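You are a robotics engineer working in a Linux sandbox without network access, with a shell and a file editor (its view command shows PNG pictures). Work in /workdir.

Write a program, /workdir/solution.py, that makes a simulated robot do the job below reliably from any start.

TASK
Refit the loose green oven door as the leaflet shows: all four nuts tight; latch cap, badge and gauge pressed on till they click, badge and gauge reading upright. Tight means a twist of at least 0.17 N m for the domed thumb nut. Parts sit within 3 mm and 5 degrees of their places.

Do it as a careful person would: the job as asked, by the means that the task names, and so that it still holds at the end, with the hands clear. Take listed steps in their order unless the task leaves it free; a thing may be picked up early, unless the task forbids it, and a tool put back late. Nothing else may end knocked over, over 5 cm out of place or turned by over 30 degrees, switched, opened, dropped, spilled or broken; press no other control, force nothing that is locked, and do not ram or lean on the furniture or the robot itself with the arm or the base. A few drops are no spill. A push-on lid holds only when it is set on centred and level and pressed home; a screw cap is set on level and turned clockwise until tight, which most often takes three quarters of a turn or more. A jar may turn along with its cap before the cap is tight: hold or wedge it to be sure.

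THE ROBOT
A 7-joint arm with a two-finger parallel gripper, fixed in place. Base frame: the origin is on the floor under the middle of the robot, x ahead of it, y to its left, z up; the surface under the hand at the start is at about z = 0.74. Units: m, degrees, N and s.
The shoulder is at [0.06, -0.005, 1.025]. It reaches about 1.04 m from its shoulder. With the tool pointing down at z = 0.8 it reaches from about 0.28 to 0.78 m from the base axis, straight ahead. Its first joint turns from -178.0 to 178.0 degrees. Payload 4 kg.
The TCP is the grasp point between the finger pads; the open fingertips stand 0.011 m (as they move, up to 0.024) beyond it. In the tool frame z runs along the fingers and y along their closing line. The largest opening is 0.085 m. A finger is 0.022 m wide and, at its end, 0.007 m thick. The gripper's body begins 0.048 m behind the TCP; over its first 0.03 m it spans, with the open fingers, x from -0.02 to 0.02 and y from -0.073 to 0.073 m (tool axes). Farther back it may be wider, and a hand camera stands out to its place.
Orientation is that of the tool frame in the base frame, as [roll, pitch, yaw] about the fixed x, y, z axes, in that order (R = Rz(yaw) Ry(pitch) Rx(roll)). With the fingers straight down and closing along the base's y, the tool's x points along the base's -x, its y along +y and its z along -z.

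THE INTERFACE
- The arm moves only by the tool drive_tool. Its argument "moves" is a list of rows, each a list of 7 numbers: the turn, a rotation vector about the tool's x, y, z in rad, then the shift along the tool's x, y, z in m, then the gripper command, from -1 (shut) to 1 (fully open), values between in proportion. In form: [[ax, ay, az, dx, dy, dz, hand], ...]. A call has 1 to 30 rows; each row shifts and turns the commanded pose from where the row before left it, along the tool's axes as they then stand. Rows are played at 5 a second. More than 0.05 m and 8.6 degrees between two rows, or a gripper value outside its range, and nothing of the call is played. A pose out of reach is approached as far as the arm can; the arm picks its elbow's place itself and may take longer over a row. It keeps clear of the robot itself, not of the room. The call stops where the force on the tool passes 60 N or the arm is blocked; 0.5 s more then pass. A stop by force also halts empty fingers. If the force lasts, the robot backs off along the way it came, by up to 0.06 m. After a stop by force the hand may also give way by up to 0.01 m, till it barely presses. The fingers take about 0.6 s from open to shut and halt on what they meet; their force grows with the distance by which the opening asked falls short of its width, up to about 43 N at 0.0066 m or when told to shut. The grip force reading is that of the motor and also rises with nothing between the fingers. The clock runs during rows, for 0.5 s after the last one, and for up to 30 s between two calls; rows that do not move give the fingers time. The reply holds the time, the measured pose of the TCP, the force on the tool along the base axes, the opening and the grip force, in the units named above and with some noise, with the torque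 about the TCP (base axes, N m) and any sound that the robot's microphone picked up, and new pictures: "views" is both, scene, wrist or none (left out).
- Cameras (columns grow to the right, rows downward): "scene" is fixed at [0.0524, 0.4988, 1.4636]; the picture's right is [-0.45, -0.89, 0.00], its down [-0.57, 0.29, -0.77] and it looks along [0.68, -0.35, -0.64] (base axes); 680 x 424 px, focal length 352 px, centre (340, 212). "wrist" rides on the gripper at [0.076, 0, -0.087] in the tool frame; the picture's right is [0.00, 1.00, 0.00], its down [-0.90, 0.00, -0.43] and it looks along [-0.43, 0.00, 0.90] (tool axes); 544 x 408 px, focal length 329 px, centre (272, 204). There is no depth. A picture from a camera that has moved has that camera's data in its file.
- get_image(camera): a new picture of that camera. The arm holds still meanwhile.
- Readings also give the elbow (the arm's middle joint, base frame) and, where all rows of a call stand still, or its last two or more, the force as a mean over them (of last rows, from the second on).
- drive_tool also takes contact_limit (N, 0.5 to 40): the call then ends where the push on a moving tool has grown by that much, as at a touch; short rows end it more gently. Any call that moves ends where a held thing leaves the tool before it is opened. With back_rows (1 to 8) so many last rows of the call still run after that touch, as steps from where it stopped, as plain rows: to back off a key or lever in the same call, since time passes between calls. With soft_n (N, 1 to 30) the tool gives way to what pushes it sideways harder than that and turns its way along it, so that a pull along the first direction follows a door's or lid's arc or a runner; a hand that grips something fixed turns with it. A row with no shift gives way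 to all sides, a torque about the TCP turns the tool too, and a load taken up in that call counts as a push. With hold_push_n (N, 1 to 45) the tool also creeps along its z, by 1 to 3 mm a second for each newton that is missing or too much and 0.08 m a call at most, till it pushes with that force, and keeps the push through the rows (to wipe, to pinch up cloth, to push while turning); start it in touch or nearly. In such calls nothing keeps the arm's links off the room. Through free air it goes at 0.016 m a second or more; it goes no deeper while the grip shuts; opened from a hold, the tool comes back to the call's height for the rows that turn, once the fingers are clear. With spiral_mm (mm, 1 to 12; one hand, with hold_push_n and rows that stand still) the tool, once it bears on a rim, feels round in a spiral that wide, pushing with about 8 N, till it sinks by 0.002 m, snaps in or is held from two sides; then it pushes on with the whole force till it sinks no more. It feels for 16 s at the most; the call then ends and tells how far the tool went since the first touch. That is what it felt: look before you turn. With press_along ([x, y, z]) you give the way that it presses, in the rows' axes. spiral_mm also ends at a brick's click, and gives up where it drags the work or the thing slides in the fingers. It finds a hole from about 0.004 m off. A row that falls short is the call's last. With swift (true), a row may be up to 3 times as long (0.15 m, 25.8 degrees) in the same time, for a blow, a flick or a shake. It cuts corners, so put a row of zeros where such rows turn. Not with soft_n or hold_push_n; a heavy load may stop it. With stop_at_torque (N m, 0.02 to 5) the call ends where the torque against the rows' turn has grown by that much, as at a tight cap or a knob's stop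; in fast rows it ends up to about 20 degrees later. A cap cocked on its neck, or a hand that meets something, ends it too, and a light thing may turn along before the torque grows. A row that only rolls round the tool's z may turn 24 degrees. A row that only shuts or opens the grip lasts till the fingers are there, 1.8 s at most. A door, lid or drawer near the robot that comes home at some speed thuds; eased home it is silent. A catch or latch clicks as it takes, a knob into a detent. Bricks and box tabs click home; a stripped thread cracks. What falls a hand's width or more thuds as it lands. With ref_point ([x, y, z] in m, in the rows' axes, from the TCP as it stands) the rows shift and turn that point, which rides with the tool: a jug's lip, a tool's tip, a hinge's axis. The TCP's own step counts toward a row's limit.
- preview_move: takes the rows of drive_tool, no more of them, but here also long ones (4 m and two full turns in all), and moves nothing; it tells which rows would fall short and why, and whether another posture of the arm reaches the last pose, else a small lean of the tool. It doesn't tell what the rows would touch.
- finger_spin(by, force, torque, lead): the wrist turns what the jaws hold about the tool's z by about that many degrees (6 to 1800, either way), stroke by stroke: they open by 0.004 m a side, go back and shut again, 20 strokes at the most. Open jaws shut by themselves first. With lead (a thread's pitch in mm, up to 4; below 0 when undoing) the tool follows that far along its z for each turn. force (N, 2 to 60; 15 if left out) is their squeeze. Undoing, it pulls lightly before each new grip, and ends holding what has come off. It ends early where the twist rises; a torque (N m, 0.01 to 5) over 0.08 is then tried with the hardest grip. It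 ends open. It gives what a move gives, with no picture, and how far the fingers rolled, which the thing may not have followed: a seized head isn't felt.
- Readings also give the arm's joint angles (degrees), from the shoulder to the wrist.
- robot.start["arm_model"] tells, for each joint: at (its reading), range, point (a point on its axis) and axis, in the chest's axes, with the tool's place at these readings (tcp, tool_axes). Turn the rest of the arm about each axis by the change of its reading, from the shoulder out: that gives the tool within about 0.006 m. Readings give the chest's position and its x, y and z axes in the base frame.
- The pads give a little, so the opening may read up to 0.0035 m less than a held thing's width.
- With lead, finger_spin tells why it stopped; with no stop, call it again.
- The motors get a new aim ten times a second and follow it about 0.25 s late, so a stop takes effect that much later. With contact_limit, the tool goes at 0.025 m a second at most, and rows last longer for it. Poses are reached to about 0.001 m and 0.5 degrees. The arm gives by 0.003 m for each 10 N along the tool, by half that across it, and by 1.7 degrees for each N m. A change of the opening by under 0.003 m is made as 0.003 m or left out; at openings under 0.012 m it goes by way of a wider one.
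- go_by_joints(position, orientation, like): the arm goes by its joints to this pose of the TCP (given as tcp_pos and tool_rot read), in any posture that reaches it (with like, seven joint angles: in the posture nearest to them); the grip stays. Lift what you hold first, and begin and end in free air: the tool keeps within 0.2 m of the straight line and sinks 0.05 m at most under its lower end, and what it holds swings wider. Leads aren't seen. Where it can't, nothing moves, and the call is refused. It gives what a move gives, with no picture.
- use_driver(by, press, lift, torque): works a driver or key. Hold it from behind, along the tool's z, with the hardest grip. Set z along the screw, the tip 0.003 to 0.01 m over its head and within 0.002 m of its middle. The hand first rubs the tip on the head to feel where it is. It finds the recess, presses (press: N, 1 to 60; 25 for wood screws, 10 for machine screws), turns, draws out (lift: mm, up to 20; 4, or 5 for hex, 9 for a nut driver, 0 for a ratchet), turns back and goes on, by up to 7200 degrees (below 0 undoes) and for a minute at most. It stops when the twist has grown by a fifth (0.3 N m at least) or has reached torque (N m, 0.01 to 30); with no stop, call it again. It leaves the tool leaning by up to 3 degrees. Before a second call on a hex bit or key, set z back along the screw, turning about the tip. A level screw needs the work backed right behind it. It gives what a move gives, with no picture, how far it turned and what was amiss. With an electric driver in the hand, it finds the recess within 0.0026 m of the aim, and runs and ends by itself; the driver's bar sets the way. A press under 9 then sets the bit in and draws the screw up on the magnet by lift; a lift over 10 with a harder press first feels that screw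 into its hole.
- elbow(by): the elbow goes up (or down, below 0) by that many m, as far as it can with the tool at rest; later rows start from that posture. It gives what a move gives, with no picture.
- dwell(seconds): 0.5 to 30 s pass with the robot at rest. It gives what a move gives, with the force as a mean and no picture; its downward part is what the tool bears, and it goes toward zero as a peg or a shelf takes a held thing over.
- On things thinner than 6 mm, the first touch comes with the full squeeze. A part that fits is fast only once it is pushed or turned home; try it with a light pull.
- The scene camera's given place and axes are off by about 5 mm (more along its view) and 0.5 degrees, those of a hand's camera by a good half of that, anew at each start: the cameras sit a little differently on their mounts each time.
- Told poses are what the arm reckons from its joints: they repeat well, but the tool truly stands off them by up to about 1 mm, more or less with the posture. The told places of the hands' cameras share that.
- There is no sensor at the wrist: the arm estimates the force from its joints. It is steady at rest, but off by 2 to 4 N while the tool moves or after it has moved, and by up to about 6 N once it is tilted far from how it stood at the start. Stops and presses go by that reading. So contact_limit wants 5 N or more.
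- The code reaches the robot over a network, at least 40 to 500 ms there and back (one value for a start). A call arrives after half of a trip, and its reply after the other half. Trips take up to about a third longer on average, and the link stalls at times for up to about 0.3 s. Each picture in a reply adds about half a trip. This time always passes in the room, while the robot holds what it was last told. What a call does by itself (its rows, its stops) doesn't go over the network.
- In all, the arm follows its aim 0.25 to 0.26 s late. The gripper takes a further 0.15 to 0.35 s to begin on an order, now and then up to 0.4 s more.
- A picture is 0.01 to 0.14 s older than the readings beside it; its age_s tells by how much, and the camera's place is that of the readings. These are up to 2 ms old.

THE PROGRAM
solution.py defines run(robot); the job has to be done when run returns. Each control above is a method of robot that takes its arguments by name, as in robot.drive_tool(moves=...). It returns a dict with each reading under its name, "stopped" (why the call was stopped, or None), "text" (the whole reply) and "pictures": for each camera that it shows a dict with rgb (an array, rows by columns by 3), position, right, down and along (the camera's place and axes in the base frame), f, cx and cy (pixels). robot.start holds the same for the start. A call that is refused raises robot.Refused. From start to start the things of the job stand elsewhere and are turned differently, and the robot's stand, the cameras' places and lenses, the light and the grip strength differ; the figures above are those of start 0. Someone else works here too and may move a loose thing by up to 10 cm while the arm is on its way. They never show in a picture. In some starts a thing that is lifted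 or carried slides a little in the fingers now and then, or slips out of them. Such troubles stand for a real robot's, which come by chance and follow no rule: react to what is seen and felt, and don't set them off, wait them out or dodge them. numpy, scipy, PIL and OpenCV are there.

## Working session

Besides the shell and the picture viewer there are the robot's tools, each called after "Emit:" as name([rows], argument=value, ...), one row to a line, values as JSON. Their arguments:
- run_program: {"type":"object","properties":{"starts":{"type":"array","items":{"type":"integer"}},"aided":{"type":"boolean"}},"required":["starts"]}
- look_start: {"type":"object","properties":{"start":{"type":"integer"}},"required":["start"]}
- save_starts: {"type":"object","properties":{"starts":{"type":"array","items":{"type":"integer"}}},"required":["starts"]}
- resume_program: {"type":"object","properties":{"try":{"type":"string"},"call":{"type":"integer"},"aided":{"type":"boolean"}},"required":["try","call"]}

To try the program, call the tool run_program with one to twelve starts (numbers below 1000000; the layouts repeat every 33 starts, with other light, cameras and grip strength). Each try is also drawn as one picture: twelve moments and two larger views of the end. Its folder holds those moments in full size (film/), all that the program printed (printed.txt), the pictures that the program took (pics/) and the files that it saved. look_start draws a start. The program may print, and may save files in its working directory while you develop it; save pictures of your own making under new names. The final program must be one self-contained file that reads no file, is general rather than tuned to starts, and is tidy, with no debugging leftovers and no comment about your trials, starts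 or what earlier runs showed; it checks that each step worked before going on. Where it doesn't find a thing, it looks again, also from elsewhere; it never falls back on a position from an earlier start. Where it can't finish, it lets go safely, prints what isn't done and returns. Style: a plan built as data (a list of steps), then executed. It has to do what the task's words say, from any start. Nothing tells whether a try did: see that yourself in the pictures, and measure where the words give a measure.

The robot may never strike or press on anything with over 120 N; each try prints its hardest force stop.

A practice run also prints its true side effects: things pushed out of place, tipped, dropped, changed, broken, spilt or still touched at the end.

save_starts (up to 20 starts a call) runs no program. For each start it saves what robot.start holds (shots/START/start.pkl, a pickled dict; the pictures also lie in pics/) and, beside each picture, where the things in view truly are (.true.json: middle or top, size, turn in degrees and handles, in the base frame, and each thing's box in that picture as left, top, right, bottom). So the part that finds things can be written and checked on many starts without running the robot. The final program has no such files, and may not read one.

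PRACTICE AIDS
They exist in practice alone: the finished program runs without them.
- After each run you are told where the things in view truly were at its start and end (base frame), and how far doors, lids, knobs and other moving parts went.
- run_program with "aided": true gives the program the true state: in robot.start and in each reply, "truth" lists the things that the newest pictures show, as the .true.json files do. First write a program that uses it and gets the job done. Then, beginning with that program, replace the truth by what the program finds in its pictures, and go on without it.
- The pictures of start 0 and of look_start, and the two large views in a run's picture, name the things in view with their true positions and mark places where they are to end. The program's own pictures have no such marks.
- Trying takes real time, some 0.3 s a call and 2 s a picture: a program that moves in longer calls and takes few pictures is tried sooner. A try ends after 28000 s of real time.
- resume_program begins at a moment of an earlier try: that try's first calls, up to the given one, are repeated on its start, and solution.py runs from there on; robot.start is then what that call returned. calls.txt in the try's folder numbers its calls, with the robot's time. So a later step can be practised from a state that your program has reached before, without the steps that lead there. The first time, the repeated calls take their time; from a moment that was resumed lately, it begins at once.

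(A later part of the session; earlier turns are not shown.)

```bash
cd /workdir; ls runs | tail -20; cat runs/037_start401/log.txt | tail -80 | cut -c1-220
```

```text
030_start1010
030_start1011
031_start1003
032_start1003
033_start1003
034_start1003
035_start1003
036_start1003
037_start1003
037_start1009
037_start400
037_start401
037_start405
037_start409
037_start414
037_start415
037_start419
037_start426
037_start427
037_start428
  #618 2101s ['travel'] 4{'views': 'wrist'} uvz [348.9, -243.1, 94.1] F [1, -1, 0] w 85.1 J [21, 38, 45, 109, -46, 50, -72]  
  #619 2103s ['travel'] elbow{'by': 0.2} uvz [348.9, -242.6, 94.4] F [0, -1, 0] w 85.1 J [2, 32, 17, 108, -25, 40, -91]  {'out of reach, approached as far as the arm can': 'row 1'}
  #620 2107s ['travel'] 13{'views': 'wrist'} uvz [363.6, -224.3, 93.8] F [-1, 0, 0] w 85.1 J [-7, 40, -1, 92, -5, 55, -32]  
  #621 2110s ['travel'] 13{'views': 'wrist'} uvz [348.3, -207.2, 93.9] F [-1, 0, 1] w 85.1 J [-8, 41, -16, 91, 17, 57, 22]  
  #622 2114s ['travel'] 13{'views': 'wrist'} uvz [328.6, -219.8, 93.8] F [0, 0, 0] w 85.1 J [-18, 37, -33, 107, 39, 46, 79]  
     fit recognise 0.16 [0.5, -9.7, -0.0] [-0.0, 0.0, -0.0]
     fit recognise 0.16 [-4.1, -10.0, -0.0] [-0.0, 0.0, -0.0]
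     fit recognise 0.08 [1.4, 2.0, 0.0] [-0.0, -0.0, 0.1]
  #624 2118s ['travel'] elbow{'by': 0.2} uvz [328.6, -219.7, 94.0] F [0, 0, 0] w 85.1 J [-4, 33, -12, 107, 22, 39, 94]  {'out of reach, approached as far as the arm can': 'row 1'}
  #625 2125s ['travel'] 30 uvz [345.9, -235.7, 134.5] F [1, 1, -1] w 85.1 J [7, 27, 30, 115, -47, 42, -64]  
  #626 2127s ['travel'] 5 uvz [347.1, -236.6, 68.3] F [1, -1, 1] w 85.1 J [4, 36, 27, 118, -63, 38, -63]  
  #627 2129s ['grasp'] 4 uvz [347.3, -235.8, 68.2] F [1, -1, 1] w 42.5 J [3, 36, 27, 118, -64, 37, -62]  
  #628 2131s ['grasp'] 8{'contact_limit': 10} uvz [347.1, -236.1, 27.8] F [0, 0, 2] w 42.5 J [1, 41, 22, 119, -72, 33, -54]  
  #629 2133s ['shut_on'] 1 uvz [347.2, -236.0, 28.2] F [0, 0, 2] w 0.0 J [1, 41, 22, 119, -72, 33, -54]  
  #630 2135s ['let_go'] 1 uvz [347.2, -236.0, 28.2] F [0, 0, 2] w 12.9 J [1, 41, 22, 119, -72, 33, -54]  
  #631 2137s ['let_go'] 5 uvz [347.2, -242.6, 67.0] F [1, 0, 1] w 12.9 J [3, 35, 27, 119, -64, 37, -62]  
  #632 2140s ['travel'] 15{'views': 'wrist'} uvz [352.5, -173.0, 232.4] F [0, 0, 0] w 85.1 J [30, 26, 30, 91, -2, 59, -59]  
  #633 2142s ['travel'] elbow{'by': 0.2} uvz [352.1, -172.9, 232.1] F [0, 0, 0] w 85.1 J [22, 25, 18, 91, 5, 59, -65]  {'out of reach, approached as far as the arm can': 'row 1'}
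  #634 2145s ['travel'] 10{'views': 'wrist'} uvz [348.6, -160.8, 231.6] F [1, 0, -1] w 85.1 J [2, 21, -1, 97, 0, 48, 0]  
  #635 2148s ['travel'] 10{'views': 'wrist'} uvz [336.3, -158.5, 231.7] F [1, 1, 0] w 85.1 J [-17, 26, -20, 90, -4, 59, 65]  
  #636 2157s ['travel'] 23{'views': 'wrist'} uvz [253.7, 54.7, 92.6] F [-1, 0, 1] w 85.1 J [28, 54, 20, 64, -27, 64, -100]  
  #637 2161s ['travel'] 13{'views': 'wrist'} uvz [257.8, 77.2, 92.9] F [-1, 0, 0] w 85.1 J [23, 66, 7, 35, -10, 86, -34]  
  #638 2164s ['travel'] 13{'views': 'wrist'} uvz [236.3, 84.9, 93.0] F [1, -1, 0] w 85.1 J [27, 65, -1, 36, 6, 85, 36]  
  #639 2168s ['travel'] 13{'views': 'wrist'} uvz [224.6, 65.4, 93.2] F [1, -1, -1] w 85.1 J [22, 54, -16, 64, 23, 62, 103]  
     fit recognise 0.08 [-5.2, -3.1, -0.0] [-0.0, -0.0, -0.1]
     fit recognise 0.09 [-2.2, -0.7, -0.0] [0.0, 0.0, 0.1]
     fit recognise 0.09 [-6.7, 0.2, -0.0] [0.0, 0.0, -0.1]
  #640 2177s ['travel'] 26{'views': 'wrist'} uvz [249.4, 73.3, 230.8] F [0, 1, 0] w 85.1 J [39, 47, 24, 52, -5, 76, -58]  
  #641 2180s ['travel'] 10{'views': 'wrist'} uvz [241.4, 82.5, 231.1] F [1, 0, 1] w 85.1 J [27, 41, 4, 62, -3, 63, 2]  
  #642 2183s ['travel'] 10{'views': 'wrist'} uvz [228.6, 80.4, 231.6] F [0, 0, 0] w 85.1 J [14, 47, -15, 51, -1, 76, 62]  
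  #643 2194s ['travel'] 25{'views': 'wrist'} uvz [139.2, -107.0, 128.1] F [-1, 0, 0] w 85.1 J [42, 30, 27, 106, -28, 47, -89]  
  #644 2198s ['travel'] 13{'views': 'wrist'} uvz [140.6, -84.7, 127.6] F [0, 0, 1] w 85.1 J [31, 36, 9, 91, -11, 60, -28]  
  #645 2202s ['travel'] 13{'views': 'wrist'} uvz [118.9, -79.2, 128.0] F [0, -2, 0] w 85.1 J [29, 37, -8, 90, 11, 60, 28]  
  #646 2205s ['travel'] 13{'views': 'wrist'} uvz [110.4, -99.4, 128.3] F [-1, 0, 0] w 85.1 J [19, 31, -26, 105, 29, 47, 89]  
     fit recognise 0.07 [0.7, -0.8, -0.0] [-0.0, -0.0, -0.1]
     fit recognise 0.07 [4.5, 3.5, 0.0] [0.0, -0.0, -0.0]
     fit recognise 0.06 [5.7, -1.6, -0.0] [-0.0, 0.0, 0.1]
  #647 2213s ['travel'] 25{'views': 'wrist'} uvz [134.3, -97.4, 232.1] F [0, 0, 0] w 85.1 J [46, 19, 11, 99, 11, 56, -71]  
  #648 2216s ['travel'] 10{'views': 'wrist'} uvz [125.3, -88.0, 231.7] F [-1, 1, 0] w 85.1 J [26, 16, -6, 105, 3, 46, -2]  
  #649 2219s ['travel'] 10{'views': 'wrist'} uvz [113.2, -91.7, 231.2] F [0, 0, 0] w 85.1 J [6, 22, -23, 98, -5, 56, 66]  
  #650 2229s ['travel'] 21{'views': 'wrist'} uvz [-107.1, 145.3, 144.0] F [0, 0, 0] w 85.1 J [57, 59, 17, 42, -23, 79, -105]  
  #651 2234s ['travel'] 16{'views': 'wrist'} uvz [-154.9, 154.0, 94.9] F [0, 0, 1] w 85.1 J [60, 60, 2, 47, 0, 65, -16]  
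  #652 2236s ['travel'] 9{'views': 'wrist'} uvz [-186.8, 162.6, 149.4] F [0, 0, 0] w 85.1 J [62, 64, -5, 28, 10, 83, 34]  
  #653 2240s ['travel'] 13{'views': 'wrist'} uvz [-167.8, 147.3, 93.2] F [0, 0, 0] w 85.1 J [58, 65, -15, 39, 22, 75, 108]  
     fit recognise 0.13 [0.6, -0.0, 0.0] [0.0, -0.0, 0.0]
     fit recognise 0.12 [-1.0, 2.6, 0.0] [-0.0, 0.0, 0.0]
     fit recognise 0.12 [-0.0, -1.4, 0.0] [0.0, -0.0, -0.1]
  #655 2250s ['travel'] 20 uvz [-154.2, 154.4, 71.1] F [0, 0, 1] w 85.1 J [71, 51, 15, 82, -7, 19, -14]  
  #656 2252s ['grasp'] 4 uvz [-154.0, 154.2, 70.9] F [0, 0, 0] w 42.5 J [71, 51, 15, 82, -7, 19, -13]  
  #657 2254s ['grasp'] 8{'contact_limit': 10} uvz [-154.2, 154.4, 30.8] F [1, 0, 1] w 42.5 J [70, 55, 14, 83, -7, 15, -14]  
  #658 2256s ['shut_on'] 1 uvz [-154.3, 154.4, 31.0] F [1, 0, 1] w 0.0 J [70, 55, 14, 83, -7, 15, -14]  
  #659 2258s ['let_go'] 1 uvz [-154.3, 154.4, 31.0] F [1, 0, 1] w 12.9 J [70, 55, 14, 83, -7, 15, -14]  
  #660 2259s ['let_go'] 4 uvz [-154.7, 144.1, 67.9] F [1, 1, 1] w 12.9 J [71, 50, 15, 85, -7, 18, -14]  
!! inner nut on the handle: no nut is to be had
  #661 2260s ['free_hand'] dwell{'seconds': 0.5} uvz [-154.6, 144.1, 67.6] F [1, 1, 1] w 12.9 J [71, 50, 15, 85, -7, 18, -14]  
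  #662 2262s ['let_go'] 1 uvz [-154.6, 144.1, 67.7] F [1, 1, 1] w 25.9 J [71, 50, 15, 85, -7, 18, -14]  
  #663 2264s ['let_go'] 4 uvz [-154.6, 134.2, 105.7] F [1, 0, 0] w 25.9 J [72, 46, 16, 86, -6, 21, -14]  
== 11 inner nut on the handle real 5666
  #664 2267s ['travel'] 11{'views': 'wrist'} uvz [-142.7, 160.8, 232.2] F [0, 0, 1] w 85.1 J [71, 57, 30, 33, -14, 84, -56]  
  #665 2268s ['travel'] elbow{'by': 0.2} uvz [-142.5, 160.9, 232.0] F [0, 0, 0] w 85.1 J [68, 56, 22, 32, -6, 84, -59]  {'out of reach, approached as far as the arm can': 'row 1'}
  #666 2271s ['travel'] 10{'views': 'wrist'} uvz [-156.6, 171.6, 231.3] F [1, 1, 1] w 85.1 J [60, 52, 5, 39, -5, 74, 2]  
  #667 2274s ['travel'] 10{'views': 'wrist'} uvz [-165.2, 155.7, 231.6] F [0, 0, 0] w 85.1 J [51, 57, -10, 31, -4, 84, 62]  
!! inner nut on the handle: no nut is to be had
  #668 2282s ['free_hand'] dwell{'seconds': 0.5} uvz [-165.3, 155.6, 231.7] F [0, 0, 0] w 85.1 J [51, 57, -10, 31, -4, 84, 62]  
== 11 inner nut on the handle real 5710
!! inner nut on the handle: no nut is to be had
  #669 2283s ['free_hand'] dwell{'seconds': 0.5} uvz [-165.3, 155.6, 231.7] F [0, 0, 0] w 85.1 J [51, 57, -10, 31, -4, 84, 62]  
== 11 inner nut on the handle real 5712
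!! inner nut on the handle: no nut is to be had
  #670 2284s ['free_hand'] dwell{'seconds': 0.5} uvz [-165.3, 155.6, 231.7] F [0, 0, 0] w 85.1 J [51, 57, -10, 31, -4, 84, 62]  
== 11 inner nut on the handle real 5715
!! inner nut on the handle: no nut is to be had
  #671 2286s ['free_hand'] dwell{'seconds': 0.5} uvz [-165.3, 155.6, 231.7] F [0, 0, 0] w 85.1 J [51, 57, -10, 31, -4, 84, 62]  
== 11 inner nut on the handle real 5718
!! inner nut on the handle: no nut is to be had
!! Stopped: gave up on the inner nut on the handle
  #672 2287s ['free_hand'] dwell{'seconds': 0.5} uvz [-165.3, 155.6, 231.7] F [0, 0, 0] w 85.1 J [51, 57, -10, 31, -4, 84, 62]  
  #673 2288s ['withdraw'] 1 uvz [-165.0, 155.5, 239.6] F [0, 0, 0] w 85.1 J [52, 57, -10, 30, -4, 86, 62]  
!! Not done: inner nut on the handle, heat gauge, name badge
real 5723
```

```bash
cd /workdir/dev/src; wc -l *; cat a0_head.py a_geometry.py b_arm.py
```

```text
    7 a0_head.py
   68 a_geometry.py
  208 b_arm.py
  213 c_shapes.py
  150 d_views.py
  234 e_finding.py
  186 f_grips.py
  721 g_job.py
 1787 total
"""Refits the loose oven door: hinge straps, latch, handle, heat gauge and name badge, as the leaflet shows.

The fixed camera gives a first guess of the door; a tour with the hand's camera fixes it and finds the loose parts.
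Each step of PLAN then takes a part, sets it on its pins, screws it tight or presses it till it clicks, and checks
the result by touch, sound or sight. A part that has moved, slipped or fallen over is looked for and taken anew.
Poses are 4 x 4 matrices in metres; shapes, seats and clearances are in mm.
"""
import itertools
from dataclasses import dataclass

import cv2
import numpy as np
from scipy.spatial import ConvexHull, cKDTree
from scipy.spatial.transform import Rotation as Rot

MM = 1e-3
TABLE = 0.74
inv, norm = np.linalg.inv, np.linalg.norm


class Trouble(Exception):
    """A step did not work."""


# ---------------------------------------------------------------- geometry

def pose(p=(0, 0, 0), yaw=0.0):
    T = np.eye(4)
    c, s = np.cos(np.radians(yaw)), np.sin(np.radians(yaw))
    T[:2, :2], T[:3, 3] = [[c, -s], [s, c]], p
    return T


def screw(shift=(0, 0, 0), turn=(0, 0, 0)):
    T = np.eye(4)
    T[:3, :3], T[:3, 3] = Rot.from_rotvec(turn).as_matrix(), shift
    return T


def apply(T, points):
    return np.asarray(points, float) @ T[:3, :3].T + T[:3, 3]


def raised(T, height):
    return pose((0, 0, height)) @ T


def wrap(angle):
    return (angle + 180.0) % 360.0 - 180.0


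def heading(T):
    return np.degrees(np.arctan2(T[1, 0], T[0, 0]))


def turn_of(T):
    return Rot.from_matrix(T[:3, :3]).as_rotvec()


def close(A, B, mm, degrees):
    miss = inv(A) @ B
    return norm(miss[:3, 3]) < mm * MM and norm(turn_of(miss)) < np.radians(degrees)


def downward(p, yaw, lean=0.0):
    """Tool pose with the fingers down and the camera towards yaw; lean swings the fingers that way."""
    return pose(p, yaw) @ screw(turn=(0, -np.radians(lean), 0)) @ np.diag([1.0, -1.0, -1.0, 1.0])


def tilt_and_yaw(T):
    axis = np.cross((0, 0, -1.0), T[:3, 2])
    tilt = axis / max(norm(axis), 1e-9) * np.arctan2(norm(axis), -T[2, 2])
    return tilt, heading(screw(turn=-tilt) @ T)


# ---------------------------------------------------------------- the arm

SHOULDER = np.array([0.06, 0.0, 1.025])
UPPER_ARM, FOREARM, HAND = 0.421, 0.314, 0.310
NEAREST, FARTHEST, WRIST_BEND = 0.26, 0.722, 112.0
OPEN, RELEASE = 85 * MM, 13 * MM
CAMERA_AT, CAMERA_AXIS = np.array([0.076, 0, -0.086]), np.array([-0.43, 0, 0.903])


def wrist_of(T):
    """The wrist's centre, from the shoulder."""
    return T[:3, 3] - HAND * T[:3, 2] - SHOULDER


def bearing(T):
    x, y, _ = wrist_of(T)
    return np.degrees(np.arctan2(y, x))


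def winding(T):
    """About how far the last joint is turned from its middle."""
    return wrap(tilt_and_yaw(T)[1] - bearing(T))


def forearm(T):
    """The forearm's direction with the elbow up."""
    w = wrist_of(T)
    d = np.clip(norm(w), NEAREST, FARTHEST)
    slope = np.arcsin(w[2] / norm(w)) - np.arccos((FOREARM ** 2 + d ** 2 - UPPER_ARM ** 2) / (2 * FOREARM * d))
    return np.r_[np.cos(slope) * w[:2] / norm(w[:2]), np.sin(slope)]


def stretch(T):
    """+1 where a pose is too far for the arm, -1 where it is too near, else 0."""
    d = norm(wrist_of(T))
    if not NEAREST < d < FARTHEST:
        return 1 if d > NEAREST else -1
    return int(forearm(T) @ T[:3, 2] < np.cos(np.radians(WRIST_BEND)))


def reachable(T):
    return not stretch(T) and not stretch(raised(T, 0.04)) and abs(winding(T)) < 150


def strain(T):
    """A cost that grows near the last joint's end, near a flip of the wrist and near the camera's mast."""
    x, y, _ = np.cross(forearm(T), T[:3, 2]) @ T[:3, :3]
    plain = winding(T)
    flip = wrap(np.degrees(np.arctan2(x, -y)) - plain)
    wound = max(abs(plain), abs(plain + wrap(2 * flip) / 2))
    return (wound / 40 + (max(wound - 115, 0) / 6) ** 2 + min(abs(flip) / 25, 3.5) ** 2
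            + (max(abs(bearing(T)) - 88, 0) / 3) ** 2)


def within_reach(T):
    """The pose, shifted towards or away from the robot as far as the arm needs."""
    T = T.copy()
    outward = wrist_of(T)[:2] / norm(wrist_of(T)[:2])
    for _ in range(150):
        if not stretch(T):
            break
        T[:2, 3] -= stretch(T) * 2 * MM * outward
    return T


def vantage(target, yaw, lean, distance):
    """A tool pose whose camera looks at target, swung about it where the arm needs that."""
    T = pose(target) @ downward((0, 0, 0), yaw, lean) @ pose(-CAMERA_AXIS * distance - CAMERA_AT)
    for _ in range(25):
        if not stretch(T):
            break
        across = np.cross(wrist_of(T), (0, 0, 1.0))
        swing = screw(turn=across / norm(across) * np.radians(2) * stretch(T))
        T = pose(target) @ swing @ pose(-np.asarray(target)) @ T
    return within_reach(T)


class Arm:
    """Turns goals into rows and keeps track of the pose that the robot was told."""

    def __init__(self, robot):
        self.robot, self.opening, self.clicked, self.cramped = robot, OPEN, False, False
        self.note(robot.start)

    def note(self, reply, aim=None):
        self.reply, heard = reply, str(reply.get('heard'))
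        if 'snap' in heard or 'pop' in heard:               # a part goes home, or springs out
            self.clicked = heard.rfind('snap') > heard.rfind('pop')
        self.at = screw(reply['tcp_pos'], Rot.from_euler('xyz', reply['tool_rot'], degrees=True).as_rotvec())
        if aim is None or reply['stopped'] or not close(aim, self.at, 2.5, 1.5):
            self.aim, self.landings = self.at, 1
        else:
            miss, self.landings = inv(aim) @ self.at, min(self.landings + 1, 6)
            self.aim = aim @ screw(miss[:3, 3] / self.landings, turn_of(miss) / self.landings)
        return reply

    @property
    def width(self):
        return self.reply['grip_width']

    def rows(self, path):
        steps = [inv(a) @ b for a, b in zip([self.aim] + path, path)]
        return [[*map(float, turn_of(s)), *map(float, s[:3, 3]), float(2 * self.opening / OPEN - 1)] for s in steps]

    def play(self, path, **options):
        """Drives through a list of poses; options hold for the last call."""
        while True:
            now, path = path[:30], path[30:]
            reply = self.note(self.robot.drive_tool(moves=self.rows(now), **({} if path else options)), now[-1])
            if not path or reply['stopped'] or not close(self.aim, now[-1], 30, 8):
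                return reply
            path = [now[-1], *path]

    def set_fingers(self, opening, **options):
        self.opening = opening
        return self.note(self.play([self.aim], **options))

    def bear(self, push, rows, **options):
        """Pushes along the tool with that force, standing still for so many rows."""
        return self.note(self.play([self.aim] * rows, hold_push_n=push, **options))

    def route(self, goals, step):
        path, beyond = [self.aim], self.reply['joint angles'][6] - winding(self.aim)
        yaw = bearing(self.aim) + winding(self.aim) + 360 * np.sign(beyond) * (abs(beyond) > 270)
        for goal in goals:
            start = path[-1]
            if len(path) > 1 and np.allclose(start, goal):
                continue
            a = np.r_[start[:3, 3], tilt_and_yaw(start)[0], yaw]
            yaw = bearing(goal) + winding(goal)
            b = np.r_[goal[:3, 3], tilt_and_yaw(goal)[0], yaw]
            turn = np.hypot(b[6] - a[6], np.degrees(norm(b[3:6] - a[3:6])))
            n = int(np.ceil(max(norm(b[:3] - a[:3]) / step, turn / 8.2, 1)))
            while True:
                leg = [within_reach(screw(q[:3], q[3:6]) @ downward((0, 0, 0), q[6]))
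                       for q in np.linspace(a, b, n + 1)[1:-1]] + [goal]
                if all(close(p, q, 49, 8.5) for p, q in zip([start] + leg, leg)):
                    break
                if n > 150:
                    raise Trouble('the arm finds no way there')
                n += 1
            path += leg
        return path[1:]

    def can_follow(self, goals):
        """Asks the robot whether the whole way through these poses is in reach."""
        try:
            path = self.route(goals, 0.047)
            thinned = path[::-1 - len(path) // 30][::-1]
            return 'would fall short' not in self.robot.preview_move(moves=self.rows(thinned))
        except (Trouble, self.robot.Refused):
            return False

    def go(self, *goals, step=0.047, rest=0, **options):
        """Moves in free air; makes sure of getting there."""
        for _ in range(3):
            reply = self.play(self.route(goals, step) + [goals[-1]] * rest, **options)
            if reply['stopped']:
                self.cramped = 'left the tool' not in reply['stopped']
                raise Trouble('the arm was stopped on its way: ' + reply['stopped'])
            if close(goals[-1], self.at, 3, 2):
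                return reply
            if not close(goals[-1], self.at, 20, 15):
                break
            goals = goals[-1:]
        self.cramped = True
        raise Trouble('the arm falls short of a pose')

    def head_for(self, goal):
        """Moves towards goal as far as the arm can."""
        self.play(self.route([within_reach(goal)], 0.03))

    def feel(self, goal, step, limit):
        """Moves slowly towards goal, till a touch of so many newtons."""
        self.note(self.play(self.route([goal], step), contact_limit=limit))

    def lift_elbow(self):
        if abs(self.reply['joint angles'][2]) > 30:
            self.note(self.robot.elbow(by=0.2))

    def flipped(self):
        *_, roll, _, wound = self.reply['joint angles']
        return max(abs(roll), abs(wrap(wound - winding(self.aim)))) > 110

    def straighten(self):
        """Rises high, turning towards the front, and takes up the plain posture."""
        towards, wound = np.clip(bearing(self.aim), -70, 70), self.reply['joint angles'][6]
        swing = pose(SHOULDER, towards - bearing(self.aim)) @ pose(-SHOULDER)
        high = swing @ self.aim @ pose(yaw=30 * np.sign(wound) * (abs(wound) > 120))
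        self.head_for(raised(self.aim, 0.05))
        self.head_for(downward((*high[:2, 3], TABLE + 0.36), tilt_and_yaw(high)[1]))
        if self.at[2, 3] > TABLE + 0.16:
            self.unwind(towards)
        self.cramped = False

    def unwind(self, towards):
        """Takes up the plain elbow-up posture, high over the table and facing that way."""
        for radius, height, aside in ((0.42, 1.09, 0), (0.50, 1.06, 0), (0.42, 1.10, 25), (0.42, 1.10, -25)):
            yaw = float(towards + aside)
            goal = downward(apply(pose((*SHOULDER[:2], height), yaw), (radius, 0, 0)), yaw, 10)
            angles = Rot.from_matrix(goal[:3, :3]).as_euler('xyz', degrees=True)
            try:
                return self.note(self.robot.go_by_joints(position=goal[:3, 3].tolist(), orientation=angles.tolist(),
                                                         like=[yaw, 15, 0, 90, 0, 65, 0]))
            except self.robot.Refused:
                continue
```

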